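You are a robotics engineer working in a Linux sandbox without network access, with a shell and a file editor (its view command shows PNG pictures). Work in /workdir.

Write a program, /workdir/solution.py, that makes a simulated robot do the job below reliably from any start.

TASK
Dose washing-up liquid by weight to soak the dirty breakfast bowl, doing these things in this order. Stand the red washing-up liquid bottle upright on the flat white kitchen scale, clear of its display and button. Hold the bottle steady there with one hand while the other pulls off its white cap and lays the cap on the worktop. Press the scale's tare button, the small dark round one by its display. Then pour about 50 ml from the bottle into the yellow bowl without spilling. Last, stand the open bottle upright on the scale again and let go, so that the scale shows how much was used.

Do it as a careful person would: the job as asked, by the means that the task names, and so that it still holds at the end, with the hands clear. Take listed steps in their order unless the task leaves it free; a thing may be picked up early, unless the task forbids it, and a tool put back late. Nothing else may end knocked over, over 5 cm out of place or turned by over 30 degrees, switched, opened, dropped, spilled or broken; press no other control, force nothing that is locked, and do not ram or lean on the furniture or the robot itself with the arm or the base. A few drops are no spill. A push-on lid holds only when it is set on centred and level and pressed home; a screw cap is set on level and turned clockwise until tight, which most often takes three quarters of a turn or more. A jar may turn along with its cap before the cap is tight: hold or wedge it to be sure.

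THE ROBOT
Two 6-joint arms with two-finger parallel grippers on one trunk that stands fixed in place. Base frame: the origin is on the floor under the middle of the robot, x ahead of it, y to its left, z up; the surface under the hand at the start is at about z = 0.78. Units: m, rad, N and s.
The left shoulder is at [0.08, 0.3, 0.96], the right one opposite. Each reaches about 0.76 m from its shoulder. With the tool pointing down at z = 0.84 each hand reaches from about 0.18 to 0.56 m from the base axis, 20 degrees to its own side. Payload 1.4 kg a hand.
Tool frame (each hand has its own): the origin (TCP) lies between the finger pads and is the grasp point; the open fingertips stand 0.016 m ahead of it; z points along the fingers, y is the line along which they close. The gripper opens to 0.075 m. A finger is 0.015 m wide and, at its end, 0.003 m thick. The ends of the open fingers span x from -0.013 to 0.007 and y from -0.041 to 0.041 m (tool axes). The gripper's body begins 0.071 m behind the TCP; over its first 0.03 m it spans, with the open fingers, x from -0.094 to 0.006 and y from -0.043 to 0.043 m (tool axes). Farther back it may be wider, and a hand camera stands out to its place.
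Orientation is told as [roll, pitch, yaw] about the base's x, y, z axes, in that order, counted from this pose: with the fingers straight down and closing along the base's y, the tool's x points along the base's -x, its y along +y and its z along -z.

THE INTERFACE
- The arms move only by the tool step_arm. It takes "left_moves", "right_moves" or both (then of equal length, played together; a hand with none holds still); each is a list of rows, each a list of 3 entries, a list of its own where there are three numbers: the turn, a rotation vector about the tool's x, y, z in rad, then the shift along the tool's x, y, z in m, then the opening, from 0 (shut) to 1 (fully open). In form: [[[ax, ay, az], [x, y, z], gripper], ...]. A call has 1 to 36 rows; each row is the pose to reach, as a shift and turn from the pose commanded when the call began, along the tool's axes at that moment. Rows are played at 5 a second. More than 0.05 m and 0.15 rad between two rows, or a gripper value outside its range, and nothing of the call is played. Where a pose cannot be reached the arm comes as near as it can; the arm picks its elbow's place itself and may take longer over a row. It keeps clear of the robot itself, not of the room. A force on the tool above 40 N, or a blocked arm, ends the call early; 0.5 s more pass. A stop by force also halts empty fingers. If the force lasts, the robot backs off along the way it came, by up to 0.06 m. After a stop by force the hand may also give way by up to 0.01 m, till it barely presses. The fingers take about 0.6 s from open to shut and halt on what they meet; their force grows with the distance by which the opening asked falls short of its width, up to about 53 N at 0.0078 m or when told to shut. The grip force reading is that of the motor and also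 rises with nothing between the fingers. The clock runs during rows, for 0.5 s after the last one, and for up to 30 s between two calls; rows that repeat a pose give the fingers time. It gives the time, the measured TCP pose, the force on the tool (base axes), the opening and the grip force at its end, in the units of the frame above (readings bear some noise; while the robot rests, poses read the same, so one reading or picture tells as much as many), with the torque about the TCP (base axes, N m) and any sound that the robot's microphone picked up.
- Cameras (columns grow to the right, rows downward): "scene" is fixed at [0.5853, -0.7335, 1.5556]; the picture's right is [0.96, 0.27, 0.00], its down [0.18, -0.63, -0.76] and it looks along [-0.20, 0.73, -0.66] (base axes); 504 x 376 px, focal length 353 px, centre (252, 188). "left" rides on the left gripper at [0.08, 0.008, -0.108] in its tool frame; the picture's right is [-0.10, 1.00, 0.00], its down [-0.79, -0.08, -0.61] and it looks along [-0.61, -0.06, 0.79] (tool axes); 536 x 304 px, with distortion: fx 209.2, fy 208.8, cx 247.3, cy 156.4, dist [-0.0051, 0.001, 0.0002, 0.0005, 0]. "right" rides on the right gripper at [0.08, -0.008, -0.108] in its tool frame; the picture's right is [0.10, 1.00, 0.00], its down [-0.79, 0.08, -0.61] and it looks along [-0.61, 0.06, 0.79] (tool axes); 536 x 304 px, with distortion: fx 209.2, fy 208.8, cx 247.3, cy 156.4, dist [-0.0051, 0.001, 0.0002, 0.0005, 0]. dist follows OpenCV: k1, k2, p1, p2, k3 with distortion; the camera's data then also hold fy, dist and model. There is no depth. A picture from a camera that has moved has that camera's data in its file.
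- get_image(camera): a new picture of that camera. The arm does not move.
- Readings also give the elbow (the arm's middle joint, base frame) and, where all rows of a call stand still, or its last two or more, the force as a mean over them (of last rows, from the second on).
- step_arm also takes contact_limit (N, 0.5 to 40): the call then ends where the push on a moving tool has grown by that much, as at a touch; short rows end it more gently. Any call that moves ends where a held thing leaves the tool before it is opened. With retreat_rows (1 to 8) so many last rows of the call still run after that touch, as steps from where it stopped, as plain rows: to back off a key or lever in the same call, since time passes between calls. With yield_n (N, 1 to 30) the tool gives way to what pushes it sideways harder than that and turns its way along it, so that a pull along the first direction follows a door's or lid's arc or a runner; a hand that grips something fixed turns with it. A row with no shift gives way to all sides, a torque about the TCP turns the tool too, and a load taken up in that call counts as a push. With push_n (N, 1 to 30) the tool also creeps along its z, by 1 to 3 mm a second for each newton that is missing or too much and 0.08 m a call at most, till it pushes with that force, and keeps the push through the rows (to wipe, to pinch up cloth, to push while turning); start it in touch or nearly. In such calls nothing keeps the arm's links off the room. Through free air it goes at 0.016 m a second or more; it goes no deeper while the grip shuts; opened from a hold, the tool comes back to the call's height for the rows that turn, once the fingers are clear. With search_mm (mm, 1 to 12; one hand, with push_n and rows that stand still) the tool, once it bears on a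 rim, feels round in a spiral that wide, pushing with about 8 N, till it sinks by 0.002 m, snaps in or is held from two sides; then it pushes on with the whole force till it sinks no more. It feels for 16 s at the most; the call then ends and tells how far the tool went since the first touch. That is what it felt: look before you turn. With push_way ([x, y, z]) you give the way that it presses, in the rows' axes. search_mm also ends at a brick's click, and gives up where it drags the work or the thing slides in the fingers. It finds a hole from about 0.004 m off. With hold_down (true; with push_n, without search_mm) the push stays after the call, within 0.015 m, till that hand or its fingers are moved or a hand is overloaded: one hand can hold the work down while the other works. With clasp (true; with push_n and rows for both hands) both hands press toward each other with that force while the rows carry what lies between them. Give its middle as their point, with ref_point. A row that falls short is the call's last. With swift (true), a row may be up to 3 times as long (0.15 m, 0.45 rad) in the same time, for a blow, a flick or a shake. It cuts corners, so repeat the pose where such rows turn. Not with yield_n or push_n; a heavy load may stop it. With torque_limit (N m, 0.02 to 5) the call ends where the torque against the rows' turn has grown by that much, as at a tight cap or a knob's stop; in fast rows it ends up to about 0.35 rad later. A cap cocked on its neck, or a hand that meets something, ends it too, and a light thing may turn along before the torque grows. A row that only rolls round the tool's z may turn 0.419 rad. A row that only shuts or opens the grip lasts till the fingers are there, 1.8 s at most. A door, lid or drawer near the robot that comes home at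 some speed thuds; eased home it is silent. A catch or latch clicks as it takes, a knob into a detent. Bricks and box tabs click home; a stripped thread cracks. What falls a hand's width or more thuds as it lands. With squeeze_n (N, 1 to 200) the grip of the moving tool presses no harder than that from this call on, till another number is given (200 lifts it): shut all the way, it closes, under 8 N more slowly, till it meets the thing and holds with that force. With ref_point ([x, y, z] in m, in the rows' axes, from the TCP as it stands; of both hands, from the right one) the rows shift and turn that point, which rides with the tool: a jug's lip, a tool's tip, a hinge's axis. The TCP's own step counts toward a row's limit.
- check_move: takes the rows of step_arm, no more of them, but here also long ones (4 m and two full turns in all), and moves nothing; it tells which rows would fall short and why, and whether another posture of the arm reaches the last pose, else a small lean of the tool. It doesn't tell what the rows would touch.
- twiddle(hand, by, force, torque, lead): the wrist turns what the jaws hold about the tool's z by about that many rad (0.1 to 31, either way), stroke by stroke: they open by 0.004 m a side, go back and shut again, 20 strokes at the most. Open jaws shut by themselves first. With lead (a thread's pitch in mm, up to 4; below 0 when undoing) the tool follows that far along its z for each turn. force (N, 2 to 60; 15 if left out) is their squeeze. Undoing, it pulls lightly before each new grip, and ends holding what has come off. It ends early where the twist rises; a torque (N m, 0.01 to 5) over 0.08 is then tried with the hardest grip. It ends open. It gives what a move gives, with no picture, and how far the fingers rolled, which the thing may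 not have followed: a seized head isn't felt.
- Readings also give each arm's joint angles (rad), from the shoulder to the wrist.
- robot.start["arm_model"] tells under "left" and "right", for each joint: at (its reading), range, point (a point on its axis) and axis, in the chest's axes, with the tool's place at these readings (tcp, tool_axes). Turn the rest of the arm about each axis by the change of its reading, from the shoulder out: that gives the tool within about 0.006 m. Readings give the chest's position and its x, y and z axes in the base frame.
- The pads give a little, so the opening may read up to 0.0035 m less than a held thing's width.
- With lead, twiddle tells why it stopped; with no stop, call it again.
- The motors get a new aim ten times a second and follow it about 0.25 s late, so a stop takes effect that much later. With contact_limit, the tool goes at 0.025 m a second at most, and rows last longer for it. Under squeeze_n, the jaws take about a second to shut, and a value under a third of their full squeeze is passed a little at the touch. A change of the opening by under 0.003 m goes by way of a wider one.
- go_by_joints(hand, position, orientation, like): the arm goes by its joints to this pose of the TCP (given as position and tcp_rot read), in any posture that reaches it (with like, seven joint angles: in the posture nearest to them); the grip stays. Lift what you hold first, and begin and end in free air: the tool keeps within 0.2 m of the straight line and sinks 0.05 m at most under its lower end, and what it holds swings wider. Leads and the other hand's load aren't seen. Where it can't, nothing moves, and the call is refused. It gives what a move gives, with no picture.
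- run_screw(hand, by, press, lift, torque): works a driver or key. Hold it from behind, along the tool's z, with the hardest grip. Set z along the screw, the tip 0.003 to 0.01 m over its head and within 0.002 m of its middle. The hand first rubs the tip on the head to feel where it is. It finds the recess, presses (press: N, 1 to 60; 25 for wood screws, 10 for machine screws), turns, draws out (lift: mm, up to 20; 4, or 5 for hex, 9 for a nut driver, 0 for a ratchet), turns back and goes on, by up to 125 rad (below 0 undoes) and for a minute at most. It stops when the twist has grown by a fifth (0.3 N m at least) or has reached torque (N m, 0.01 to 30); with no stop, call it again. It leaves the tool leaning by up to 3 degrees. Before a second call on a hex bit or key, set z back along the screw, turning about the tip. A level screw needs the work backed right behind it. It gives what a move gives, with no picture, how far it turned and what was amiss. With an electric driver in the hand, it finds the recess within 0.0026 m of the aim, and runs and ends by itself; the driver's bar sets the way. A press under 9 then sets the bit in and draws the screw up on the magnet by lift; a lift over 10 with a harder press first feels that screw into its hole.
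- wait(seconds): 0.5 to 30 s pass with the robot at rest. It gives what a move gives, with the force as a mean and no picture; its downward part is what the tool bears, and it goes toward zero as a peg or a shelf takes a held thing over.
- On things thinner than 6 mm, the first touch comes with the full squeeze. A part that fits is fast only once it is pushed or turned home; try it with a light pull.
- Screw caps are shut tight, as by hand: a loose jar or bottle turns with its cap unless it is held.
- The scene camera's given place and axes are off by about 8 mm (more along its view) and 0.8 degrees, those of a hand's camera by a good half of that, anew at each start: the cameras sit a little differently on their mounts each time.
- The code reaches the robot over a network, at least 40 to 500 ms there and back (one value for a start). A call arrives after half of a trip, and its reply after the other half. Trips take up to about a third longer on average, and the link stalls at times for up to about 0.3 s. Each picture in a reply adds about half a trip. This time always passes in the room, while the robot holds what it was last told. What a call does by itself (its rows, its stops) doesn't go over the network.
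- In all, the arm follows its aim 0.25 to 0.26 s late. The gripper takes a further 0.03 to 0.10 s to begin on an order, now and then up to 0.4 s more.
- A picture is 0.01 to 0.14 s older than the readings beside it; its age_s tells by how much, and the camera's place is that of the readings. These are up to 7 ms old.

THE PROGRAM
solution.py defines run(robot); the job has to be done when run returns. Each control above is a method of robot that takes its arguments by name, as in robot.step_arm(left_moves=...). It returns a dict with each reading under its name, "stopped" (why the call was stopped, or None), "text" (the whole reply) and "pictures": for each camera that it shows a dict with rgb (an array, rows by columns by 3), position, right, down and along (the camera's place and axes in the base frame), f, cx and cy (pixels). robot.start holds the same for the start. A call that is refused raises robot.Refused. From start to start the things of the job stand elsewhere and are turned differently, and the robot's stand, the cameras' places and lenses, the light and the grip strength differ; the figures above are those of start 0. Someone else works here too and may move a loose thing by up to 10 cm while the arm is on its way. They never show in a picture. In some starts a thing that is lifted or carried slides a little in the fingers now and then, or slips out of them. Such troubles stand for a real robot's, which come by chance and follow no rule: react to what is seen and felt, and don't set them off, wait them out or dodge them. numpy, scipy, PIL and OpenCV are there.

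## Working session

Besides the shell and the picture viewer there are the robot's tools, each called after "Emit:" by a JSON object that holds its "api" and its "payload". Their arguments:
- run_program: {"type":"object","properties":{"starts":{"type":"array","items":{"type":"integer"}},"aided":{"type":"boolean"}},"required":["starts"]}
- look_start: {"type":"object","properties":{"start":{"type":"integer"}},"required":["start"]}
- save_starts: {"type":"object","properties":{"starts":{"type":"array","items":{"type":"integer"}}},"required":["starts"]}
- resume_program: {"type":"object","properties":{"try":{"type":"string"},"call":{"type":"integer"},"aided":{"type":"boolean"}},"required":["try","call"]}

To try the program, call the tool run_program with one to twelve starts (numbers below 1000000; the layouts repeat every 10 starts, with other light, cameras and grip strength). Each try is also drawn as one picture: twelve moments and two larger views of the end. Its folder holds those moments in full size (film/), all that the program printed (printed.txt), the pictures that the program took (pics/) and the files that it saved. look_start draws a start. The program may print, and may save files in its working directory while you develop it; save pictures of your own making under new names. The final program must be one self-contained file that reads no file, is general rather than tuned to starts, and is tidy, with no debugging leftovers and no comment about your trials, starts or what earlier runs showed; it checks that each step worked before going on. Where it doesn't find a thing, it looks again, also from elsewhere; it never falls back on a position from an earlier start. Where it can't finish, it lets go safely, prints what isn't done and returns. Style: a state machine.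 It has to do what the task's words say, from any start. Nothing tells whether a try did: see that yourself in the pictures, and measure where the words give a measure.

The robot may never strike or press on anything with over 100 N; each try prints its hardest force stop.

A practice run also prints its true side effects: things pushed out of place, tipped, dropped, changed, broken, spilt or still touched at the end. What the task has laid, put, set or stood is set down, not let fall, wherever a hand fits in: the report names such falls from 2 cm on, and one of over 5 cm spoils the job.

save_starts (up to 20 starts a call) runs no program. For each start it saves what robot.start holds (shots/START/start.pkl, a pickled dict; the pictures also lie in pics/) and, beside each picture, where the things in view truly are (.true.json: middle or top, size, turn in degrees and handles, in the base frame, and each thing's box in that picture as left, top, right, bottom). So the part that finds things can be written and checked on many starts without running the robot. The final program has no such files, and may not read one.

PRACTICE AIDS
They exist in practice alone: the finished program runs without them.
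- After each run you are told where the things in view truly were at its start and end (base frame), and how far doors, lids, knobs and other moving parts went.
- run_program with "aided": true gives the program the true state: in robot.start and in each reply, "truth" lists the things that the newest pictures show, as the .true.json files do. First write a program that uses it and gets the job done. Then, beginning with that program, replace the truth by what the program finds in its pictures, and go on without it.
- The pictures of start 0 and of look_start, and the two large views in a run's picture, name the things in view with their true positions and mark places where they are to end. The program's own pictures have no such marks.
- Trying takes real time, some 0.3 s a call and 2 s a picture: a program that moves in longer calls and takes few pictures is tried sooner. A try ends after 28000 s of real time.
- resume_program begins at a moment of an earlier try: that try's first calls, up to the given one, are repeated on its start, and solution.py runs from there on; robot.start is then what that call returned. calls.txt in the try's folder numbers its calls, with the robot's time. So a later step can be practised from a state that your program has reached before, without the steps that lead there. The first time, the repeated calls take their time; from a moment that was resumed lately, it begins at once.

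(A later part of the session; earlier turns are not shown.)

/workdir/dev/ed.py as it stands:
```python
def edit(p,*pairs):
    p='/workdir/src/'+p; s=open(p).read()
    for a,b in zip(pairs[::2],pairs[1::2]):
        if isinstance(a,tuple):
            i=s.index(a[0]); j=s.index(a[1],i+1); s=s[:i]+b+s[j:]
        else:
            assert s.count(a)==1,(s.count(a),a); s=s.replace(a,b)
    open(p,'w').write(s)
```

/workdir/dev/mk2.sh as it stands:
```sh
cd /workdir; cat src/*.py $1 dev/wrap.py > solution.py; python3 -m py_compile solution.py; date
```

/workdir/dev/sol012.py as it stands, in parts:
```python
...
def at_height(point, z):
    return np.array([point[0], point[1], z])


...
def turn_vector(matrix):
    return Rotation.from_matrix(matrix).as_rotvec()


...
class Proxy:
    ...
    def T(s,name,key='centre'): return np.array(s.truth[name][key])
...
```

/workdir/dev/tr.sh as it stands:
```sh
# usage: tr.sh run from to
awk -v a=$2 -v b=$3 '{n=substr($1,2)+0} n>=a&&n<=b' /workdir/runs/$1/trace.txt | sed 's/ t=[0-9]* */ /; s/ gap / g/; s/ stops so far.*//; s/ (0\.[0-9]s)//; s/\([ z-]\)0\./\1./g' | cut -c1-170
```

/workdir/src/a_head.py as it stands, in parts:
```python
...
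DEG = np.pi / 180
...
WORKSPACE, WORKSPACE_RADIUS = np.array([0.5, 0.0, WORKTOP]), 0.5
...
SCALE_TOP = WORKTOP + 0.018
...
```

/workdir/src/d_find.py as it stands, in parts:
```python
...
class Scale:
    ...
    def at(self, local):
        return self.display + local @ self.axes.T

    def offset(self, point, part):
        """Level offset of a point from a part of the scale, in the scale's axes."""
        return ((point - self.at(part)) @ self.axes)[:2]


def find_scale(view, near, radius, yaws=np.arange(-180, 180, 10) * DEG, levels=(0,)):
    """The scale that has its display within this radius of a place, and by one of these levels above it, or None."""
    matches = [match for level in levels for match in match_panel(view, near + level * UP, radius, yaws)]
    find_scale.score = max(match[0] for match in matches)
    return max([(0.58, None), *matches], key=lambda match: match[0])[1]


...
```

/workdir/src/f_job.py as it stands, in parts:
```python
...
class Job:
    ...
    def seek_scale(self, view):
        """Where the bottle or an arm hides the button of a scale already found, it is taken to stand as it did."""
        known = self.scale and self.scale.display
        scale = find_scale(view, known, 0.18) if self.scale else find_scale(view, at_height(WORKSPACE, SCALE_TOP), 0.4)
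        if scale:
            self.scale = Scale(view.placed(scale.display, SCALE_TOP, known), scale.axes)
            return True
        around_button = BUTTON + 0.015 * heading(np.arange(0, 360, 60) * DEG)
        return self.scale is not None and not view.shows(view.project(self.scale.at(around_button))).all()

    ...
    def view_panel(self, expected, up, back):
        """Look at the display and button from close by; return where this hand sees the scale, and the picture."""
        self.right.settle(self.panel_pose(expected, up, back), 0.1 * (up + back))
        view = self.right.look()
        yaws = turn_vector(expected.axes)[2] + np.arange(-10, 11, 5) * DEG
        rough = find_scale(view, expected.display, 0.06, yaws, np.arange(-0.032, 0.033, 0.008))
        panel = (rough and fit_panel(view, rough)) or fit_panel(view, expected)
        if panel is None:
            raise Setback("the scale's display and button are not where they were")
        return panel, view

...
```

```bash
cd /workdir && cat > /tmp/e1.py <<'EOF'
exec(open('/workdir/dev/ed.py').read())
edit('d_find.py','''        return ((point - self.at(part)) @ self.axes)[:2]
''','''        return ((point - self.at(part)) @ self.axes)[:2]

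    def yaws(self, spread):
        """Turns to try for this scale, up to so many degrees either way."""
        return turn_vector(self.axes)[2] + np.arange(-spread, spread + 1, 5) * DEG
''')
edit('f_job.py','''        scale = find_scale(view, known, 0.18) if self.scale else find_scale(view, at_height(WORKSPACE, SCALE_TOP), 0.4)
''','''        if self.scale:
            scale = find_scale(view, known, 0.16, self.scale.yaws(40))
        else:
            scale = find_scale(view, at_height(WORKSPACE, SCALE_TOP), 0.4)
''','''        yaws = turn_vector(expected.axes)[2] + np.arange(-10, 11, 5) * DEG
''','','0.06, yaws, np','0.06, expected.yaws(10), np')
EOF
python3 /tmp/e1.py; for s in 1 2; do timeout 280 python3 dev/fake.py 0.03 $s 2>&1 | tail -12 | cut -c1-200 & done; wait
```

```text
-- 6 [0.4412 0.2904] [ 0.4472 -0.244 ]
   l-31/14 l-75/14 r76/22 r46/14 Done: the scale shows that 51 g were used.
   229 121 50 4 margin=0.06@prepare arms=0.022@uncap bowl=0.034@prepare apple=0.061@tare bottle=0.021@prepare bottle-bowl=0.028@dose
-- 7 [0.3735 0.2274] [ 0.4737 -0.3218]
   l-53/14 l-73/14 r73/22 r43/14 Done: the scale shows that 51 g were used.
   233 120 50 3 margin=0.051@prepare arms=0.019@uncap bowl=0.035@dose apple=0.063@tare bottle=0.034@fetch bottle-bowl=0.029@dose
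-- 8 [0.4705 0.3151] [ 0.4381 -0.2039]
   l-23/14 l-68/14 r72/19 r47/14 Done: the scale shows that 51 g were used.
   230 119 50 4 margin=0.055@prepare arms=0.017@uncap bowl=0.033@place apple=0.059@tare bottle=0.034@fetch bottle-bowl=0.027@dose
-- 9 [0.5304 0.2407] [ 0.4957 -0.301 ]
   l-17/14 l-74/14 r63/22 r38/14 Done: the scale shows that 51 g were used.
   229 119 50 3 margin=0.051@prepare arms=0.015@uncap bowl=0.036@dose apple=0.067@tare bottle=0.02@prepare bottle-bowl=0.028@dose
-- 6 [0.4508 0.3092] [ 0.4697 -0.2348]
   l-29/14 l-75/14 r76/22 r46/14 Done: the scale shows that 51 g were used.
   230 121 50 4 margin=0.06@prepare arms=0.022@uncap bowl=0.022@tare apple=0.061@tare bottle=0.029@place bottle-bowl=0.028@dose
-- 7 [0.3873 0.2476] [ 0.452 -0.294]
   l-49/14 l-73/14 r73/22 r43/14 Done: the scale shows that 51 g were used.
   233 120 50 3 margin=0.051@prepare arms=0.019@uncap bowl=0.034@prepare apple=0.063@tare bottle=0.034@fetch bottle-bowl=0.028@dose
-- 8 [0.4617 0.3252] [ 0.4075 -0.1646]
   l-26/14 l-68/14 r72/19 r32/14 Done: the scale shows that 52 g were used.
   231 119 50 4 margin=0.055@prepare arms=0.017@uncap bowl=0.032@place apple=0.059@tare bottle=0.034@fetch bottle-bowl=0.027@dose
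-- 9 [0.5624 0.2587] [ 0.4801 -0.3011]
   l-15/14 l-74/14 r63/22 r38/14 Done: the scale shows that 51 g were used.
   229 119 50 3 margin=0.051@prepare arms=0.015@uncap bowl=0.036@dose apple=0.067@tare bottle=0.034@fetch bottle-bowl=0.028@dose
```

```bash
cd /workdir && sh dev/mk2.sh dev/trace.py && cp solution.py dev/sol016.py; cat dev/wrap.py | head -50
```

```text
# ---- dev wrapper
import pickle, time
np.set_printoptions(precision=4,suppress=True,linewidth=200)
class Proxy:
    def __init__(s,r):
        s.r=r; s.start=r.start; s.Refused=r.Refused; s.log=[]; s.state={}; s.truth={}; s.n=0; s.note('start',{},r.start)
    def note(s,name,kw,rep):
        s.n+=1; s.state.update({k:v for k,v in rep.items() if k.startswith(('left_','right_','time_s'))}); tr=rep.get('truth')
        for o in ((tr['things'] if isinstance(tr,dict) else tr) if tr else []): s.truth[o['name']]=o
        d=dict(rep); d.update(n=s.n,call=name,kw=kw,state=dict(s.state),known=dict(s.truth)); s.log.append(d); return rep
    def __getattr__(s,name): return lambda **kw: s.note(name,kw,getattr(s.r,name)(**kw))
    def T(s,name,key='centre'): return np.array(s.truth[name][key])
_run=globals().get('main') or run
def run(robot):
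    global P
    P=Proxy(robot)
    try: _run(P)
    finally: pickle.dump(P.log,open('log.pkl','wb'))
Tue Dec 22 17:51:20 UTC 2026
```

Emit:
{"api": "run_program", "payload": {"starts": [1,4,6,7,8,9,20,22,23,25], "aided": true}}

```text
start 1: the program ran to its end; ended at 364 s after 212 calls; force stops 0; side effects: none; picture: runs/016_start1/film.png
truly, at the start (base frame, m): washing-up liquid bottle middle [0.398, 0.266, 0.885], turned 131.0 degrees; kitchen scale pan top [0.54, -0.022, 0.798], turned 0.0 degrees; breakfast bowl middle [0.335, -0.252, 0.814], turned -2.0 degrees; washing-up liquid cap middle [0.398, 0.266, 0.985], turned 131.0 degrees; tea bag middle [0.62, 0.295, 0.791]; saucer middle [0.62, 0.295, 0.79], turned -90.0 degrees; teaspoon middle [0.6, 0.405, 0.787], turned 6.0 degrees; apple middle [0.58, -0.32, 0.813], turned -90.0 degrees; plastic cup middle [0.59, 0.48, 0.83], turned -90.0 degrees; chocolate syrup bottle middle [0.715, 0.47, 0.86], turned 0.0 degrees; kitchen scale middle [0.54, -0.04, 0.789], turned 0.0 degrees; teapot middle [0.805, 0.31, 0.839], turned -65.0 degrees; teapot lid middle [0.807, 0.307, 0.909], turned -65.0 degrees; lid middle [0.595, -0.56, 0.839], turned -90.0 degrees; food box middle [0.595, -0.56, 0.81], turned -90.0 degrees; measuring jug middle [0.78, 0.1, 0.852], turned -60.0 degrees
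truly, at the end (base frame, m): washing-up liquid bottle middle [0.553, -0.013, 0.903], turned 132.0 degrees; kitchen scale tare button middle [0.595, -0.126, 0.799], slid to -0.0 (shut 0.0, open 0.002); breakfast bowl middle [0.335, -0.252, 0.814], turned -2.0 degrees; washing-up liquid cap middle [0.385, -0.052, 0.789], turned 105.0 degrees; apple middle [0.58, -0.32, 0.813], turned -90.0 degrees; kitchen scale middle [0.54, -0.04, 0.789], turned 0.0 degrees
truly, parts that move: rice cooker heat dial turns from 210 (shut) to 0 (open) degrees: 210 at the start, 210 to 210 on the way, 210 at the end; dial turns from 0 (shut) to 355 (open) degrees: 0 at the start, 0 to 0 on the way, 0 at the end; kitchen scale tare button slides from 0 (shut) to 2 (open) mm: -0 at the start, -0 to 1.1 on the way, -0 at the end; syrup pump slides from 0 (shut) to 14 (open) mm: -0 at the start, -0 to -0 on the way, -0 at the end
Done: the scale shows that 55 g were used.

start 4: the program ran to its end; ended at 99 s after 79 calls; force stops 0; side effects: none; picture: runs/016_start4/film.png
truly, at the start (base frame, m): washing-up liquid bottle middle [0.476, 0.284, 0.885], turned -67.0 degrees; kitchen scale pan top [0.64, 0.028, 0.798], turned 0.0 degrees; kitchen scale tare button middle [0.695, -0.076, 0.799], slid to -0.0 (shut 0.0, open 0.002); breakfast bowl middle [0.436, -0.183, 0.814], turned 100.0 degrees; washing-up liquid cap middle [0.476, 0.284, 0.985], turned -67.0 degrees; apple middle [0.68, -0.27, 0.813], turned -90.0 degrees; lid middle [0.695, -0.51, 0.839], turned -90.0 degrees; food box middle [0.695, -0.51, 0.81], turned -90.0 degrees; top pan unit pan drawer middle [0.679, -0.42, 0.668], slid to 0.0 (shut 0.0, open 0.595); kitchen scale middle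 [0.64, 0.01, 0.789], turned 0.0 degrees; rice cooker heat dial middle [0.783, -0.45, 0.832], turned to 210.0 degrees (shut 210.0, open 0.0); tea bag middle [0.72, 0.345, 0.791]; saucer middle [0.72, 0.345, 0.79], turned -90.0 degrees
truly, at the end (base frame, m): washing-up liquid bottle middle [0.651, 0.026, 0.903], turned -81.0 degrees; kitchen scale pan top [0.64, 0.028, 0.798], turned 0.0 degrees; kitchen scale tare button middle [0.695, -0.076, 0.799], slid to -0.0 (shut 0.0, open 0.002); breakfast bowl middle [0.436, -0.183, 0.814], turned 100.0 degrees; washing-up liquid cap middle [0.485, 0.028, 0.789], turned -71.0 degrees; kitchen scale middle [0.64, 0.01, 0.789], turned 0.0 degrees; measuring jug middle [0.88, 0.15, 0.852], turned -60.0 degrees; tea bag middle [0.72, 0.345, 0.791]; saucer middle [0.72, 0.345, 0.79], turned -90.0 degrees; apple middle [0.68, -0.27, 0.813], turned -90.0 degrees; teapot middle [0.905, 0.36, 0.839], turned -65.0 degrees; dial middle [0.92, -0.15, 0.828], turned to 0.0 degrees (shut 0.0, open 355.0); lid middle [1.0, -0.01, 0.839], turned -90.0 degrees; kitchen timer middle [0.92, -0.15, 0.797], turned -90.0 degrees; rice tub middle [1.0, -0.01, 0.81], turned -90.0 degrees; plastic cup middle [0.69, 0.53, 0.83], turned -90.0 degrees
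truly, parts that move: kitchen scale tare button slides from 0 (shut) to 2 (open) mm: -0 at the start, -0 to -0 on the way, -0 at the end; top pan unit pan drawer slides from 0 (shut) to 595 (open) mm: 0 at the start, 0 to 0 on the way, 0 at the end; rice cooker heat dial turns from 210 (shut) to 0 (open) degrees: 210 at the start, 210 to 210 on the way, 210 at the end; syrup pump slides from 0 (shut) to 14 (open) mm: -0 at the start, -0 to -0 on the way, -0 at the end; top cutlery unit drawer slides from 0 (shut) to 595 (open) mm: 0 at the start, 0 to 0 on the way, 0 at the end; dial turns from 0 (shut) to 355 (open) degrees: 0 at the start, 0 to 0 on the way, 0 at the end
Setback in release: the left arm finds no clear way
Setback in recover: the left arm finds no clear way
Setback in recover: the left arm finds no clear way
Setback in recover: the left arm finds no clear way
Setback in recover: the left arm finds no clear way
Setback in recover: the left arm finds no clear way
Setback in recover: the left arm finds no clear way
Setback in recover: the left arm finds no clear way
Setback in recover: the left arm finds no clear way
Setback in recover: the left arm finds no clear way
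Setback in recover: the left arm finds no clear way
Not done: tare the scale; pour 50 ml; weigh the open bottle, with the hands clear.

start 6: the program ran to its end; ended at 439 s after 258 calls; force stops 0; side effects: none; picture: runs/016_start6/film.png
truly, at the start (base frame, m): washing-up liquid bottle middle [0.471, 0.287, 0.885], turned 136.0 degrees; kitchen scale pan top [0.54, 0.028, 0.798], turned 0.0 degrees; kitchen scale tare button middle [0.595, -0.076, 0.799], slid to -0.0 (shut 0.0, open 0.002); breakfast bowl middle [0.448, -0.214, 0.814], turned -6.0 degrees; washing-up liquid cap middle [0.471, 0.287, 0.985], turned 136.0 degrees; apple middle [0.58, -0.27, 0.813], turned -90.0 degrees; lid middle [0.595, -0.51, 0.839], turned -90.0 degrees; food box middle [0.595, -0.51, 0.81], turned -90.0 degrees; rice cooker heat dial middle [0.683, -0.45, 0.832], turned to 210.0 degrees (shut 210.0, open 0.0); tea bag middle [0.62, 0.345, 0.791]; saucer middle [0.62, 0.345, 0.79], turned -90.0 degrees; kitchen scale middle [0.54, 0.01, 0.789], turned 0.0 degrees; plastic cup middle [0.59, 0.53, 0.83], turned -90.0 degrees; rice cooker middle [0.813, -0.45, 0.875], turned -90.0 degrees
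truly, at the end (base frame, m): washing-up liquid bottle middle [0.545, 0.036, 0.903], turned 120.0 degrees; kitchen scale pan top [0.54, 0.028, 0.798], turned 0.0 degrees; kitchen scale tare button middle [0.595, -0.076, 0.799], slid to -0.0 (shut 0.0, open 0.002); breakfast bowl middle [0.448, -0.214, 0.814], turned -6.0 degrees; washing-up liquid cap middle [0.38, 0.007, 0.789], turned 94.0 degrees; apple middle [0.58, -0.27, 0.813], turned -90.0 degrees
truly, parts that move: kitchen scale tare button slides from 0 (shut) to 2 (open) mm: -0 at the start, -0 to 1.1 on the way, -0 at the end; rice cooker heat dial turns from 210 (shut) to 0 (open) degrees: 210 at the start, 210 to 210 on the way, 210 at the end; syrup pump slides from 0 (shut) to 14 (open) mm: -0 at the start, -0 to -0 on the way, -0 at the end; dial turns from 0 (shut) to 355 (open) degrees: 0 at the start, 0 to 0 on the way, 0 at the end
Done: the scale shows that 49 g were used.

start 7: the program ran to its end; ended at 392 s after 255 calls; force stops 0; side effects: none; picture: runs/016_start7/film.png
truly, at the start (base frame, m): washing-up liquid bottle middle [0.403, 0.222, 0.885], turned 36.0 degrees; kitchen scale pan top [0.59, 0.028, 0.798], turned 0.0 degrees; kitchen scale tare button middle [0.645, -0.076, 0.799], slid to -0.0 (shut 0.0, open 0.002); breakfast bowl middle [0.482, -0.293, 0.814], turned -103.0 degrees; washing-up liquid cap middle [0.403, 0.222, 0.985], turned 36.0 degrees; tea bag middle [0.67, 0.345, 0.791]; saucer middle [0.67, 0.345, 0.79], turned -90.0 degrees; apple middle [0.63, -0.27, 0.813], turned -90.0 degrees; teaspoon middle [0.65, 0.455, 0.787], turned 6.0 degrees; plastic cup middle [0.64, 0.53, 0.83], turned -90.0 degrees; kitchen scale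 middle [0.59, 0.01, 0.789], turned 0.0 degrees; lid middle [0.645, -0.51, 0.839], turned -90.0 degrees; food box middle [0.645, -0.51, 0.81], turned -90.0 degrees; syrup pump middle [0.751, 0.52, 0.967], slid to -0.0 (shut 0.0, open 0.014); chocolate syrup bottle middle [0.765, 0.52, 0.86], turned 0.0 degrees; measuring jug middle [0.83, 0.15, 0.852], turned -60.0 degrees
truly, at the end (base frame, m): washing-up liquid bottle middle [0.595, 0.033, 0.903], turned 49.0 degrees; kitchen scale pan top [0.59, 0.028, 0.798], turned 0.0 degrees; kitchen scale tare button middle [0.645, -0.076, 0.799], slid to -0.0 (shut 0.0, open 0.002); breakfast bowl middle [0.482, -0.293, 0.814], turned -103.0 degrees; washing-up liquid cap middle [0.429, 0.018, 0.789], turned 11.0 degrees
truly, parts that move: kitchen scale tare button slides from 0 (shut) to 2 (open) mm: -0 at the start, -0 to 1.6 on the way, -0 at the end; syrup pump slides from 0 (shut) to 14 (open) mm: -0 at the start, -0 to -0 on the way, -0 at the end; rice cooker heat dial turns from 210 (shut) to 0 (open) degrees: 210 at the start, 210 to 210 on the way, 210 at the end; top pan unit pan drawer slides from 0 (shut) to 595 (open) mm: 0 at the start, 0 to 0 on the way, 0 at the end; dial turns from 0 (shut) to 355 (open) degrees: 0 at the start, 0 to 0 on the way, 0 at the end; crockery cupboard door turns from 0 (shut) to 90 (open) degrees: 0 at the start, 0 to 0 on the way, 0 at the end
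Done: the scale shows that 53 g were used.

start 8: the program ran to its end; ended at 118 s after 80 calls; force stops 0; side effects: none; picture: runs/016_start8/film.png
truly, at the start (base frame, m): washing-up liquid bottle middle [0.444, 0.301, 0.885], turned -97.0 degrees; kitchen scale pan top [0.59, 0.078, 0.798], turned 0.0 degrees; kitchen scale tare button middle [0.645, -0.026, 0.799], slid to -0.0 (shut 0.0, open 0.002); breakfast bowl middle [0.436, -0.174, 0.814], turned 144.0 degrees; apple middle [0.63, -0.22, 0.813], turned -90.0 degrees; lid middle [0.645, -0.46, 0.839], turned -90.0 degrees; food box middle [0.645, -0.46, 0.81], turned -90.0 degrees; washing-up liquid cap middle [0.444, 0.301, 0.985], turned -97.0 degrees; rice cooker heat dial middle [0.733, -0.4, 0.832], turned to 210.0 degrees (shut 210.0, open 0.0); plastic cup middle [0.64, 0.58, 0.83], turned -90.0 degrees; kitchen scale middle [0.59, 0.06, 0.789], turned 0.0 degrees; teaspoon middle [0.65, 0.505, 0.787], turned 6.0 degrees; top cutlery unit drawer middle [0.629, 0.633, 0.668], slid to 0.0 (shut 0.0, open 0.595); mug middle [0.65, 0.74, 0.827], turned -100.0 degrees
truly, at the end (base frame, m): washing-up liquid bottle middle [0.593, 0.084, 0.903], turned -100.0 degrees; kitchen scale pan top [0.59, 0.078, 0.798], turned 0.0 degrees; kitchen scale tare button middle [0.645, -0.026, 0.799], slid to -0.0 (shut 0.0, open 0.002); breakfast bowl middle [0.436, -0.174, 0.814], turned 144.0 degrees; washing-up liquid cap middle [0.413, 0.052, 0.789], turned -131.0 degrees; kitchen scale middle [0.59, 0.06, 0.789], turned 0.0 degrees; measuring jug middle [0.83, 0.2, 0.852], turned -60.0 degrees; tea bag middle [0.67, 0.395, 0.791]; saucer middle [0.67, 0.395, 0.79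], turned -90.0 degrees; apple middle [0.63, -0.22, 0.813], turned -90.0 degrees; teaspoon middle [0.65, 0.505, 0.787], turned 6.0 degrees; teapot lid middle [0.857, 0.407, 0.909], turned -65.0 degrees; teapot middle [0.855, 0.41, 0.839], turned -65.0 degrees; dial middle [0.87, -0.1, 0.828], turned to 0.0 degrees (shut 0.0, open 355.0); lid middle [0.95, 0.04, 0.839], turned -90.0 degrees; kitchen timer middle [0.87, -0.1, 0.797], turned -90.0 degrees
truly, parts that move: kitchen scale tare button slides from 0 (shut) to 2 (open) mm: -0 at the start, -0 to -0 on the way, -0 at the end; rice cooker heat dial turns from 210 (shut) to 0 (open) degrees: 210 at the start, 210 to 210 on the way, 210 at the end; top cutlery unit drawer slides from 0 (shut) to 595 (open) mm: 0 at the start, 0 to 0 on the way, 0 at the end; top pan unit pan drawer slides from 0 (shut) to 595 (open) mm: 0 at the start, 0 to 0 on the way, 0 at the end; syrup pump slides from 0 (shut) to 14 (open) mm: -0 at the start, -0 to -0 on the way, -0 at the end; dial turns from 0 (shut) to 355 (open) degrees: 0 at the start, 0 to 0 on the way, 0 at the end; crockery cupboard door turns from 0 (shut) to 90 (open) degrees: 0 at the start, 0 to 0 on the way, 0 at the end
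Setback in release: the left arm finds no clear way
Setback in recover: the left arm finds no clear way
Setback in recover: the left arm finds no clear way
Setback in recover: the left arm finds no clear way
Setback in recover: the left arm finds no clear way
Setback in recover: the left arm finds no clear way
Setback in recover: the left arm finds no clear way
Setback in recover: the left arm finds no clear way
Setback in recover: the left arm finds no clear way
Setback in recover: the left arm finds no clear way
Setback in recover: the left arm finds no clear way
Not done: tare the scale; pour 50 ml; weigh the open bottle, with the hands clear.

start 9: the program ran to its end; ended at 941 s after 666 calls; force stops 0; side effects: scale was pushed out of place; picture: runs/016_start9/film.png
truly, at the start (base frame, m): washing-up liquid bottle middle [0.558, 0.229, 0.885], turned 62.0 degrees; kitchen scale pan top [0.64, -0.022, 0.798], turned 0.0 degrees; kitchen scale tare button middle [0.695, -0.126, 0.799], slid to -0.0 (shut 0.0, open 0.002); breakfast bowl middle [0.488, -0.33, 0.814], turned -16.0 degrees; washing-up liquid cap middle [0.558, 0.229, 0.985], turned 62.0 degrees; apple middle [0.68, -0.32, 0.813], turned -90.0 degrees; tea bag middle [0.72, 0.295, 0.791]; saucer middle [0.72, 0.295, 0.79], turned -90.0 degrees; plastic cup middle [0.69, 0.48, 0.83], turned -90.0 degrees; teaspoon middle [0.7, 0.405, 0.787], turned 6.0 degrees; kitchen scale middle [0.64, -0.04, 0.789], turned 0.0 degrees; lid middle [0.695, -0.56, 0.839], turned -90.0 degrees; food box middle [0.695, -0.56, 0.81], turned -90.0 degrees; rice cooker heat dial middle [0.783, -0.5, 0.832], turned to 210.0 degrees (shut 210.0, open 0.0); syrup pump middle [0.801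, 0.47, 0.967], slid to -0.0 (shut 0.0, open 0.014)
truly, at the end (base frame, m): washing-up liquid bottle middle [0.677, -0.101, 0.903], turned 52.0 degrees; kitchen scale pan top [0.657, -0.109, 0.798], turned 11.0 degrees; breakfast bowl middle [0.488, -0.33, 0.814], turned -16.0 degrees; washing-up liquid cap middle [0.5, -0.133, 0.789], turned 42.0 degrees
truly, parts that move: kitchen scale tare button slides from 0 (shut) to 2 (open) mm: -0 at the start, -0 to 0.7 on the way, -0 at the end; rice cooker heat dial turns from 210 (shut) to 0 (open) degrees: 210 at the start, 210 to 210 on the way, 210 at the end; syrup pump slides from 0 (shut) to 14 (open) mm: -0 at the start, -0 to -0 on the way, -0 at the end; top pan unit pan drawer slides from 0 (shut) to 595 (open) mm: 0 at the start, 0 to 0 on the way, 0 at the end; top cutlery unit drawer slides from 0 (shut) to 595 (open) mm: 0 at the start, 0 to 0 on the way, 0 at the end; dial turns from 0 (shut) to 355 (open) degrees: 0 at the start, 0 to 0 on the way, 0 at the end
Setback in dose: the bowl cannot be seen under the bottle
Setback in lift: the bottle is not where it was
Setback in dose: the bowl cannot be seen under the bottle
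Setback in lift: the pictures do not agree on where the bottle is
Setback in dose: the bowl cannot be seen under the bottle
Setback in dose: the bowl cannot be seen under the bottle
Setback in dose: the bowl cannot be seen under the bottle
Setback in dose: the bowl cannot be seen under the bottle
Setback in dose: the bowl cannot be seen under the bottle
Not done: pour 50 ml; weigh the open bottle, with the hands clear.

start 20: the program ran to its end; ended at 256 s after 191 calls; force stops 0; side effects: none; picture: runs/016_start20/film.png
truly, at the start (base frame, m): washing-up liquid bottle middle [0.498, 0.271, 0.885], turned -137.0 degrees; kitchen scale pan top [0.64, -0.022, 0.798], turned 0.0 degrees; kitchen scale tare button middle [0.695, -0.126, 0.799], slid to -0.0 (shut 0.0, open 0.002); breakfast bowl middle [0.514, -0.326, 0.814], turned -119.0 degrees; washing-up liquid cap middle [0.498, 0.271, 0.985], turned -137.0 degrees; apple middle [0.68, -0.32, 0.813], turned -90.0 degrees; kitchen scale middle [0.64, -0.04, 0.789], turned 0.0 degrees; top pan unit pan drawer middle [0.679, -0.47, 0.668], slid to 0.0 (shut 0.0, open 0.595); lid middle [0.695, -0.56, 0.839], turned -90.0 degrees; food box middle [0.695, -0.56, 0.81], turned -90.0 degrees; tea bag middle [0.72, 0.295, 0.791]; saucer middle [0.72, 0.295, 0.79], turned -90.0 degrees; plastic cup middle [0.69, 0.48, 0.83], turned -90.0 degrees; teaspoon middle [0.7, 0.405, 0.787], turned 6.0 degrees
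truly, at the end (base frame, m): washing-up liquid bottle middle [0.651, -0.016, 0.903], turned -153.0 degrees; kitchen scale pan top [0.64, -0.022, 0.798], turned 0.0 degrees; kitchen scale tare button middle [0.695, -0.126, 0.799], slid to -0.0 (shut 0.0, open 0.002); breakfast bowl middle [0.514, -0.326, 0.814], turned -119.0 degrees; washing-up liquid cap middle [0.478, -0.054, 0.789], turned -178.0 degrees
truly, parts that move: kitchen scale tare button slides from 0 (shut) to 2 (open) mm: -0 at the start, -0 to 1.5 on the way, -0 at the end; top pan unit pan drawer slides from 0 (shut) to 595 (open) mm: 0 at the start, 0 to 0 on the way, 0 at the end; syrup pump slides from 0 (shut) to 14 (open) mm: -0 at the start, -0 to -0 on the way, -0 at the end; top cutlery unit drawer slides from 0 (shut) to 595 (open) mm: 0 at the start, 0 to 0 on the way, 0 at the end; dial turns from 0 (shut) to 355 (open) degrees: 0 at the start, 0 to 0 on the way, 0 at the end; rice cooker heat dial turns from 210 (shut) to 0 (open) degrees: 210 at the start, 210 to 210 on the way, 210 at the end
Done: the scale shows that 51 g were used.

start 22: the program ran to its end; ended at 277 s after 194 calls; force stops 0; side effects: none; picture: runs/016_start22/film.png
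truly, at the start (base frame, m): washing-up liquid bottle middle [0.436, 0.319, 0.885], turned 62.0 degrees; kitchen scale pan top [0.59, 0.028, 0.798], turned 0.0 degrees; breakfast bowl middle [0.487, -0.276, 0.814], turned 77.0 degrees; apple middle [0.63, -0.27, 0.813], turned -90.0 degrees; washing-up liquid cap middle [0.436, 0.319, 0.985], turned 62.0 degrees; lid middle [0.645, -0.51, 0.839], turned -90.0 degrees; food box middle [0.645, -0.51, 0.81], turned -90.0 degrees; rice cooker heat dial middle [0.733, -0.45, 0.832], turned to 210.0 degrees (shut 210.0, open 0.0); plastic cup middle [0.64, 0.53, 0.83], turned -90.0 degrees; kitchen scale middle [0.59, 0.01, 0.789], turned 0.0 degrees; mug middle [0.65, 0.69, 0.827], turned -100.0 degrees; top cutlery unit drawer middle [0.629, 0.583, 0.668], slid to 0.0 (shut 0.0, open 0.595); teaspoon middle [0.65, 0.455, 0.787], turned 6.0 degrees
truly, at the end (base frame, m): washing-up liquid bottle middle [0.599, 0.041, 0.903], turned 51.0 degrees; breakfast bowl middle [0.487, -0.276, 0.814], turned 77.0 degrees; washing-up liquid cap middle [0.428, 0.015, 0.789], turned 21.0 degrees
truly, parts that move: rice cooker heat dial turns from 210 (shut) to 0 (open) degrees: 210 at the start, 210 to 210 on the way, 210 at the end; top cutlery unit drawer slides from 0 (shut) to 595 (open) mm: 0 at the start, 0 to 0 on the way, 0 at the end; top pan unit pan drawer slides from 0 (shut) to 595 (open) mm: 0 at the start, 0 to 0 on the way, 0 at the end; syrup pump slides from 0 (shut) to 14 (open) mm: -0 at the start, -0 to -0 on the way, -0 at the end; dial turns from 0 (shut) to 355 (open) degrees: 0 at the start, 0 to 0 on the way, 0 at the end; crockery cupboard door turns from 0 (shut) to 90 (open) degrees: 0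 at the start, 0 to 0 on the way, 0 at the end; kitchen scale tare button slides from 0 (shut) to 2 (open) mm: -0 at the start, -0 to 1.2 on the way, -0 at the end
Done: the scale shows that 52 g were used.

start 23: the program ran to its end; ended at 271 s after 200 calls; force stops 0; side effects: none; picture: runs/016_start23/film.png
truly, at the start (base frame, m): washing-up liquid bottle middle [0.45, 0.284, 0.885], turned -15.0 degrees; kitchen scale pan top [0.54, 0.028, 0.798], turned 0.0 degrees; kitchen scale tare button middle [0.595, -0.076, 0.799], slid to -0.0 (shut 0.0, open 0.002); breakfast bowl middle [0.424, -0.259, 0.814], turned -176.0 degrees; washing-up liquid cap middle [0.45, 0.284, 0.985], turned -15.0 degrees; apple middle [0.58, -0.27, 0.813], turned -90.0 degrees; lid middle [0.595, -0.51, 0.839], turned -90.0 degrees; food box middle [0.595, -0.51, 0.81], turned -90.0 degrees; rice cooker heat dial middle [0.683, -0.45, 0.832], turned to 210.0 degrees (shut 210.0, open 0.0); kitchen scale middle [0.54, 0.01, 0.789], turned 0.0 degrees; plastic cup middle [0.59, 0.53, 0.83], turned -90.0 degrees; rice cooker middle [0.813, -0.45, 0.875], turned -90.0 degrees; rice cooker lid middle [0.813, -0.45, 0.995], turned -90.0 degrees
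truly, at the end (base frame, m): washing-up liquid bottle middle [0.544, 0.035, 0.903], turned -21.0 degrees; kitchen scale pan top [0.54, 0.028, 0.798], turned 0.0 degrees; kitchen scale tare button middle [0.595, -0.076, 0.799], slid to -0.0 (shut 0.0, open 0.002); breakfast bowl middle [0.424, -0.259, 0.814], turned -176.0 degrees; washing-up liquid cap middle [0.376, 0.002, 0.789], turned -72.0 degrees; apple middle [0.58, -0.27, 0.813], turned -90.0 degrees
truly, parts that move: kitchen scale tare button slides from 0 (shut) to 2 (open) mm: -0 at the start, -0 to 0.9 on the way, -0 at the end; rice cooker heat dial turns from 210 (shut) to 0 (open) degrees: 210 at the start, 210 to 210 on the way, 210 at the end; syrup pump slides from 0 (shut) to 14 (open) mm: -0 at the start, -0 to -0 on the way, -0 at the end; dial turns from 0 (shut) to 355 (open) degrees: 0 at the start, 0 to 0 on the way, 0 at the end
Done: the scale shows that 56 g were used.

start 25: the program ran to its end; ended at 302 s after 196 calls; force stops 0; side effects: none; picture: runs/016_start25/film.png
truly, at the start (base frame, m): washing-up liquid bottle middle [0.485, 0.211, 0.885], turned -136.0 degrees; kitchen scale pan top [0.64, -0.022, 0.798], turned 0.0 degrees; kitchen scale tare button middle [0.695, -0.126, 0.799], slid to -0.0 (shut 0.0, open 0.002); breakfast bowl middle [0.54, -0.287, 0.814], turned -84.0 degrees; washing-up liquid cap middle [0.485, 0.211, 0.985], turned -136.0 degrees; apple middle [0.68, -0.32, 0.813], turned -90.0 degrees; kitchen scale middle [0.64, -0.04, 0.789], turned 0.0 degrees; top pan unit pan drawer middle [0.679, -0.47, 0.668], slid to 0.0 (shut 0.0, open 0.595); lid middle [0.695, -0.56, 0.839], turned -90.0 degrees; food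 box middle [0.695, -0.56, 0.81], turned -90.0 degrees; tea bag middle [0.72, 0.295, 0.791]; saucer middle [0.72, 0.295, 0.79], turned -90.0 degrees; plastic cup middle [0.69, 0.48, 0.83], turned -90.0 degrees; rice cooker heat dial middle [0.783, -0.5, 0.832], turned to 210.0 degrees (shut 210.0, open 0.0); teaspoon middle [0.7, 0.405, 0.787], turned 6.0 degrees
truly, at the end (base frame, m): washing-up liquid bottle middle [0.645, -0.019, 0.903], turned -140.0 degrees; kitchen scale pan top [0.64, -0.022, 0.798], turned 0.0 degrees; breakfast bowl middle [0.54, -0.287, 0.814], turned -84.0 degrees; washing-up liquid cap middle [0.481, -0.033, 0.789], turned -177.0 degrees
truly, parts that move: kitchen scale tare button slides from 0 (shut) to 2 (open) mm: -0 at the start, -0 to 1.4 on the way, -0 at the end; top pan unit pan drawer slides from 0 (shut) to 595 (open) mm: 0 at the start, 0 to 0 on the way, 0 at the end; rice cooker heat dial turns from 210 (shut) to 0 (open) degrees: 210 at the start, 210 to 210 on the way, 210 at the end; top cutlery unit drawer slides from 0 (shut) to 595 (open) mm: 0 at the start, 0 to 0 on the way, 0 at the end; syrup pump slides from 0 (shut) to 14 (open) mm: -0 at the start, -0 to -0 on the way, -0 at the end; dial turns from 0 (shut) to 355 (open) degrees: 0 at the start, 0 to 0 on the way, 0 at the end; crockery cupboard door turns from 0 (shut) to 90 (open) degrees: 0 at the start, 0 to 0 on the way, 0 at the end
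Done: the scale shows that 55 g were used.
```

```bash
cd /workdir; sh dev/tr.sh 016_start4 72 79 | head -14; sh dev/tr.sh 016_start8 76 80 | head -9; grep -E '==|SETBACK' runs/016_start9/trace.txt | cut -c1-100 | head -42
```

```text
#72 r 2r .495 .038 .801 cmd -3 -2 -15 g32.1 | B .651 .026 .903 0d z.798 C .493 .033 .796 31d 
#73 r 2r .496 .039 .801 cmd -4 -3 -22 g32.1 | B .651 .026 .903 0d z.798 C .494 .034 .796 31d 
#74 r 2r .496 .039 .802 cmd -0 -0 -1 g32.1 | B .651 .026 .903 0d z.798 C .494 .034 .796 31d 
#75 r 1r .496 .039 .802 cmd -0 -0 -1 g52.2 | B .651 .026 .903 0d z.798 C .485 .028 .789 0d 
#76 r 5r .491 .034 .884 cmd 1 2 12 g52.2 | B .651 .026 .903 0d z.798 C .485 .028 .789 0d 
#76 == RELEASE | B .651 .026 .903 0d z.798
#77 l 1r .656 .025 .884 cmd -0 -1 -0 g64.4 | B .651 .026 .903 0d z.798 
#78 l 1r .656 .025 .884 cmd -0 -1 -0 g75.0 | B .651 .026 .903 0d z.798 
#79 l 8r .627 .103 .891 cmd -1 1 8 g75.0 | B .651 .026 .903 0d z.798 
#79 SETBACK the left arm finds no clear way
#79 == RECOVER | B .651 .026 .903 0d z.798 C .485 .028 .789 0d
#79 SETBACK the left arm finds no clear way
#79 == RECOVER | B .651 .026 .903 0d z.798 C .485 .028 .789 0d
#79 SETBACK the left arm finds no clear way
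#76 r 1r .428 .068 .814 cmd -1 -0 -2 g52.3 | B .593 .084 .903 0d z.798 C .413 .052 .789 0d 
#77 r 5r .424 .064 .885 cmd 1 3 11 g52.3 | B .593 .084 .903 0d z.798 C .413 .052 .789 0d 
#77 == RELEASE | B .593 .084 .903 0d z.798
#78 l 1r .589 .085 .889 cmd -0 0 -1 g64.1 | B .593 .084 .903 0d z.798 
#79 l 1r .589 .085 .889 cmd -0 -0 -1 g74.9 | B .593 .084 .903 0d z.798 
#80 l 8r .557 .161 .898 cmd -1 2 6 g74.9 | B .593 .084 .903 0d z.798 
#80 SETBACK the left arm finds no clear way
#80 == RECOVER | B .593 .084 .903 0d z.798 C .413 .052 .789 0d
#80 SETBACK the left arm finds no clear way
#0 t=0 == PREPARE | B 0.558 0.229 0.885 0d z0.78
#6 t=8 == SURVEY | B 0.558 0.229 0.885 0d z0.78
#7 t=8 == FETCH | B 0.558 0.229 0.885 0d z0.78
#21 t=26 == PLACE | B 0.554 0.228 0.886 3d z0.779
#35 t=46 == SURVEY | B 0.597 0.031 0.885 0d z0.78
#36 t=46 == FETCH | B 0.597 0.031 0.885 0d z0.78
#51 t=64 == PLACE | B 0.596 0.031 0.924 1d z0.818
#64 t=82 == SURVEY | B 0.671 -0.105 0.903 0d z0.798
#65 t=82 == STEADY | B 0.671 -0.105 0.903 0d z0.798
#79 t=97 == UNCAP | B 0.670 -0.106 0.903 0d z0.798 C 0.670 -0.106 1.003 0d
#98 t=122 == LAY_CAP | B 0.673 -0.105 0.903 0d z0.798 C 0.595 -0.169 1.075 1d
#110 t=136 == RELEASE | B 0.673 -0.105 0.903 0d z0.798
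#114 t=144 == TARE | B 0.673 -0.105 0.903 0d z0.798
#135 t=167 == LIFT | B 0.673 -0.105 0.903 0d z0.798
#150 t=187 == CARRY_TO_BOWL | B 0.673 -0.106 0.947 1d z0.841
#156 t=202 == DOSE | B 0.456 -0.415 0.963 56d z0.869
#187 t=239 SETBACK the bowl cannot be seen under the bottle
#187 t=239 == RECOVER | B 0.456 -0.421 0.923 86d z0.872 C 0.500 -0.133 0.789 0d
#202 t=267 == SURVEY | B 0.680 -0.103 0.903 0d z0.798
#203 t=267 == WEIGH | B 0.680 -0.103 0.903 0d z0.798
#212 t=279 == LIFT | B 0.680 -0.103 0.903 0d z0.798
#221 t=290 SETBACK the bottle is not where it was
#221 t=290 == RECOVER | B 0.680 -0.103 0.903 0d z0.798 C 0.500 -0.133 0.789 0d
#224 t=298 == SURVEY | B 0.680 -0.103 0.903 0d z0.798
#225 t=298 == WEIGH | B 0.680 -0.103 0.903 0d z0.798
#234 t=310 == LIFT | B 0.680 -0.103 0.903 0d z0.798
#253 t=334 == CARRY_TO_BOWL | B 0.680 -0.105 0.947 1d z0.841
#258 t=348 == DOSE | B 0.455 -0.417 0.963 57d z0.869
#264 t=353 SETBACK the bowl cannot be seen under the bottle
#264 t=353 == RECOVER | B 0.455 -0.416 0.963 57d z0.869 C 0.500 -0.133 0.789 0d
#279 t=382 == SURVEY | B 0.687 -0.102 0.903 0d z0.798
#280 t=382 == WEIGH | B 0.687 -0.102 0.903 0d z0.798
#289 t=394 == LIFT | B 0.687 -0.102 0.903 0d z0.798
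#306 t=413 SETBACK the pictures do not agree on where the bottle is
#306 t=413 == RECOVER | B 0.687 -0.102 0.903 0d z0.798 C 0.500 -0.133 0.789 0d
#309 t=422 == SURVEY | B 0.687 -0.102 0.903 0d z0.798
#310 t=422 == WEIGH | B 0.687 -0.102 0.903 0d z0.798
#319 t=433 == LIFT | B 0.687 -0.102 0.903 0d z0.798
#338 t=458 == CARRY_TO_BOWL | B 0.687 -0.102 0.946 1d z0.841
#343 t=472 == DOSE | B 0.453 -0.425 0.964 56d z0.868
#356 t=485 SETBACK the bowl cannot be seen under the bottle
#356 t=485 == RECOVER | B 0.467 -0.426 0.915 77d z0.849 C 0.500 -0.133 0.789 0d
```

```bash
cd /workdir && sh dev/tr.sh 016_start9 7 37; python3 - <<'EOF'
import pickle
L=pickle.load(open('/workdir/runs/016_start9/log.pkl','rb')); last=None
for i,d in enumerate(L):
    o=d['known'].get('kitchen scale')
    if o and (o['centre'],o['yaw'])!=last: last=(o['centre'],o['yaw']); print(i,last)
EOF
```

```text
#7 find_bottle .533 .246 .882 lean .8 -.9 q .7848 .9999
#7 find_bowl .458 -.347 .880 
#7 find_scale .667 -.120 .800 rot 0 0 0 q .8074 (1.6s)
#7 bottle .533 .242 .780 bowl .460 -.324 .848 pan .612 -.016 .798 yaw 0 true bowl .488 -.330 .814 scale .640 -.040 .789
#7 == FETCH | B .558 .229 .885 0d z.78
#8 l 7r .399 .282 1.032 cmd -0 1 -2 g74.8 | B .558 .229 .885 0d z.78 
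#9 find_bottle .558 .236 .889 lean -.7 -3.4 q .8173 .8354
#10 l 4r .465 .274 .949 cmd -1 -2 -5 g74.8 | B .558 .229 .885 0d z.78 
#11 find_bottle .558 .231 .888 lean -.5 -3.8 q .8246 .8498
#12 l 5r .490 .247 .886 cmd 4 1 0 g74.8 | B .558 .229 .885 0d z.78 
#13 l 1r .497 .250 .892 cmd 3 1 -1 g74.8 | B .558 .229 .885 0d z.78 
#14 find_bottle .556 .231 .883 lean -2.9 -3.1 q .7239 .8857
#15 l 2r .524 .242 .889 cmd 1 0 -3 g74.8 | B .558 .229 .885 0d z.78 
#16 l 1r .524 .242 .887 cmd -1 0 -4 g74.8 | B .558 .229 .885 0d z.78 
#17 find_bottle .556 .229 .882 lean -2.6 -3.1 q .7121 .8976
#18 l 4r .554 .230 .883 cmd 1 -0 -3 g74.8 | B .558 .229 .885 0d z.78 
#19 l 1r .556 .229 .884 cmd 1 -0 -2 g74.8 | B .558 .229 .885 0d z.78 
#20 l 1r .556 .229 .884 cmd 0 -0 -2 g63.2 | B .558 .229 .885 0d z.78 
#21 l 5r .556 .229 .934 cmd 8 -1 29 g64.0 | B .554 .228 .886 3d z.779 
#21 == PLACE | B .554 .228 .886 3d z.779
#22 find_scale .691 -.133 .800 rot 0 0 0 q .8072
#23 l 14r .640 -.016 .942 cmd 2 -17 30 g63.9 | B .633 -.003 .893 15d z.782 
#24 l 2r .645 -.021 .937 cmd -7 -25 21 g63.9 | B .637 -.005 .889 18d z.778 
#25 l 2r .640 -.031 .936 cmd -11 -23 12 g63.9 | B .631 -.015 .888 20d z.777 
#26 l 1r .639 -.032 .936 cmd -14 -20 4 g63.9 | B .631 -.016 .888 20d z.777 
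#27 l 2r .639 -.032 .935 cmd -14 -20 -2 g63.9 | B .630 -.016 .888 20d z.777 
#28 l 2r .639 -.033 .935 cmd -14 -19 -9 g63.9 | B .630 -.016 .888 20d z.777 
#29 l 2r .640 -.035 .934 cmd -15 -17 -15 g63.9 | B .631 -.018 .888 21d z.777 
#30 l 2r .641 -.037 .933 cmd -16 -16 -21 g63.9 | B .632 -.019 .888 22d z.777 
#31 l 2r .642 -.038 .932 cmd -17 -14 -27 g63.9 | B .633 -.020 .888 23d z.777 
#32 l 3r .643 -.036 .934 cmd -1 -2 -1 g63.9 | B .633 -.020 .888 23d z.777 
#33 l 1r .643 -.036 .934 cmd -1 -2 -1 g75.3 | B .619 .000 .888 10d z.778 
#34 l 8r .585 .024 .940 cmd -3 -1 8 g75.3 | B .593 .026 .887 4d z.779 
#35 l 16r .243 .215 1.078 cmd -2 1 2 g75.3 | B .597 .031 .885 0d z.78 
#35 == SURVEY | B .597 .031 .885 0d z.78
#36 find_bottle .598 .045 .868 lean 1.1 .1 q .7658 .9466
#36 find_bowl .480 -.360 .881 
#36 find_scale .728 -.208 .800 rot 0 0 10 q .7385
#36 bottle .592 .012 .798 bowl .483 -.337 .848 pan .655 -.115 .798 yaw 10 true bowl .488 -.330 .814 scale .661 -.127 .789
#36 == FETCH | B .597 .031 .885 0d z.78
#37 l 9r .482 .099 1.054 cmd 1 1 -6 g75.3 | B .597 .031 .885 0d z.78 
0 ([0.64, -0.04, 0.789], 0.0)
23 ([0.66, -0.12, 0.789], 9.0)
25 ([0.661, -0.126, 0.789], 11.0)
26 ([0.661, -0.127, 0.789], 11.0)
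```

```bash
cd /workdir && cat > dev/slips.py <<'EOF'
import pickle,sys,glob,numpy as np
from scipy.spatial.transform import Rotation
np.set_printoptions(precision=3,suppress=True)
FD=np.diag([-1,1,-1.])
for run in sorted(sum([glob.glob('/workdir/runs/'+a+'*') for a in sys.argv[1:]],[])):
    L=pickle.load(open(run+'/log.pkl','rb')); last={}; states={}; pos={}
    for l in open(run+'/trace.txt'):
        if '==' in l: cur=l.split()[3]
        else: states.setdefault(int(l.split()[0][1:]),cur)
    for i,d in enumerate(L):
        st=d['state']; tr=d.get('truth'); tr={o['name']:o for o in ((tr['things'] if isinstance(tr,dict) else tr) if tr else [])}
        held=False
        for h in('left','right'):
          for name,w in(('washing-up liquid bottle',.064),('washing-up liquid cap',.033)):
            o=tr.get(name); k=h,name
            if abs(st[h+'_finger_gap']-w)<.004 and st[h+'_finger_force']>10:
                held=True
                if not o: continue
                R=Rotation.from_euler('xyz',st[h+'_tcp_rot']).as_matrix()@FD; r=R.T@(np.array(o['centre'])-st[h+'_position'])
                if k in last and np.linalg.norm(r-last[k])>.009: print(run[14:],i,states.get(i),h,name[-6:],'rel',last[k],'->',r,'tilt',o['tilt'])
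                last[k]=r
            else: last.pop(k,None)
        for n,o in tr.items():
            if n=='lid' or ('washing' in n and (held or states.get(i) in('UNCAP','LAY_CAP') or 'cap' in n)): pos.pop(n,None); continue
            if n in pos and np.linalg.norm(np.array(o['centre'])-pos[n])>.012: print(run[14:],i,states.get(i),'MOVED',n,pos[n],o['centre'],o.get('yaw'))
            pos[n]=np.array(o['centre'])
EOF
python3 dev/slips.py 012 016 | cut -c1-150; grep -c . runs/016*/trace.txt >/dev/null; grep -h -o 'heard.*' runs/016*/trace.txt | sort | uniq -c
```

```text
      8 heard: click
     21 heard: pop
      2 heard: snapTraceback (most recent call last):
  File "/workdir/dev/slips.py", line 26, in <module>
    pos[n]=np.array(o['centre'])
                    ~^^^^^^^^^^
KeyError: 'centre'
```

```bash
cd /workdir && sed -i "s/if n=='lid' or/if n=='lid' or 'centre' not in o or/" dev/slips.py && python3 dev/slips.py 012 016 | cut -c1-150
```

```text
012_start0 116 CARRY_TO_BOWL right bottle rel [ 0.028 -0.007  0.009] -> [0.021 0.002 0.01 ] tilt 1
012_start0 117 CARRY_TO_BOWL right bottle rel [0.021 0.002 0.01 ] -> [0.01  0.012 0.014] tilt 57
012_start0 153 PUT_BACK right bottle rel [0.009 0.013 0.015] -> [0.021 0.002 0.01 ] tilt 2
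012_start0 155 PLACE right bottle rel [0.021 0.002 0.01 ] -> [ 0.027 -0.007  0.006] tilt 2
012_start1 67 RECOVER MOVED apple [ 0.58  -0.32   0.813] [0.573, -0.29, 0.813] -127.0
012_start3 22 PLACE left bottle rel [0.01  0.    0.012] -> [0.017 0.008 0.008] tilt 2
012_start3 205 PUT_BACK right bottle rel [0.007 0.006 0.007] -> [ 0.013 -0.001  0.005] tilt 2
012_start5 20 PLACE left bottle rel [ 0.003 -0.002 -0.002] -> [0.013 0.001 0.   ] tilt 2
012_start5 114 CARRY_TO_BOWL right bottle rel [-0.001  0.003 -0.012] -> [ 0.006 -0.006 -0.008] tilt 57
012_start5 152 PUT_BACK right bottle rel [ 0.004 -0.005 -0.007] -> [-0.001  0.003 -0.01 ] tilt 8
016_start1 25 PLACE left bottle rel [ 0.001 -0.003 -0.004] -> [ 0.01  -0.001 -0.003] tilt 1
016_start20 115 CARRY_TO_BOWL right bottle rel [ 0.028 -0.007  0.008] -> [0.022 0.002 0.01 ] tilt 2
016_start20 116 CARRY_TO_BOWL right bottle rel [0.022 0.002 0.01 ] -> [0.011 0.012 0.013] tilt 57
016_start20 167 PUT_BACK right bottle rel [0.009 0.013 0.014] -> [0.021 0.002 0.011] tilt 2
016_start20 169 PLACE right bottle rel [0.021 0.002 0.011] -> [ 0.026 -0.007  0.007] tilt 2
016_start22 20 FETCH left bottle rel [ 0.001 -0.002  0.002] -> [ 0.041 -0.006  0.004] tilt 4
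016_start22 174 PLACE right bottle rel [ 0.004 -0.002  0.008] -> [ 0.012 -0.006  0.009] tilt 4
016_start23 21 PLACE left bottle rel [0.008 0.001 0.01 ] -> [0.015 0.007 0.007] tilt 3
016_start23 177 PUT_BACK right bottle rel [0.004 0.006 0.009] -> [ 0.009 -0.002  0.007] tilt 1
016_start25 118 CARRY_TO_BOWL right bottle rel [-0.008  0.002 -0.012] -> [ 0.    -0.006 -0.008] tilt 57
016_start25 173 PUT_BACK right bottle rel [-0.002 -0.005 -0.008] -> [-0.008  0.004 -0.012] tilt 2
016_start8 69 LAY_CAP right id cap rel [ 0.025 -0.004  0.01 ] -> [ 0.016 -0.012  0.007] tilt 35
016_start9 21 FETCH left bottle rel [-0.001  0.001  0.002] -> [ 0.047 -0.005  0.01 ] tilt 3
016_start9 23 PLACE left bottle rel [ 0.047 -0.005  0.01 ] -> [ 0.051 -0.    -0.001] tilt 15
016_start9 23 PLACE MOVED kitchen scale tare button [ 0.695 -0.126  0.799] [0.729, -0.196, 0.799] None
016_start9 23 PLACE MOVED kitchen scale [ 0.64  -0.04   0.789] [0.66, -0.12, 0.789] 9.0
016_start9 34 PLACE MOVED washing-up liquid bottle [0.619 0.    0.888] [0.593, 0.026, 0.887] 60.0
016_start9 656 RECOVER right bottle rel [0.007 0.002 0.003] -> [ 0.017 -0.003  0.004] tilt 2
```

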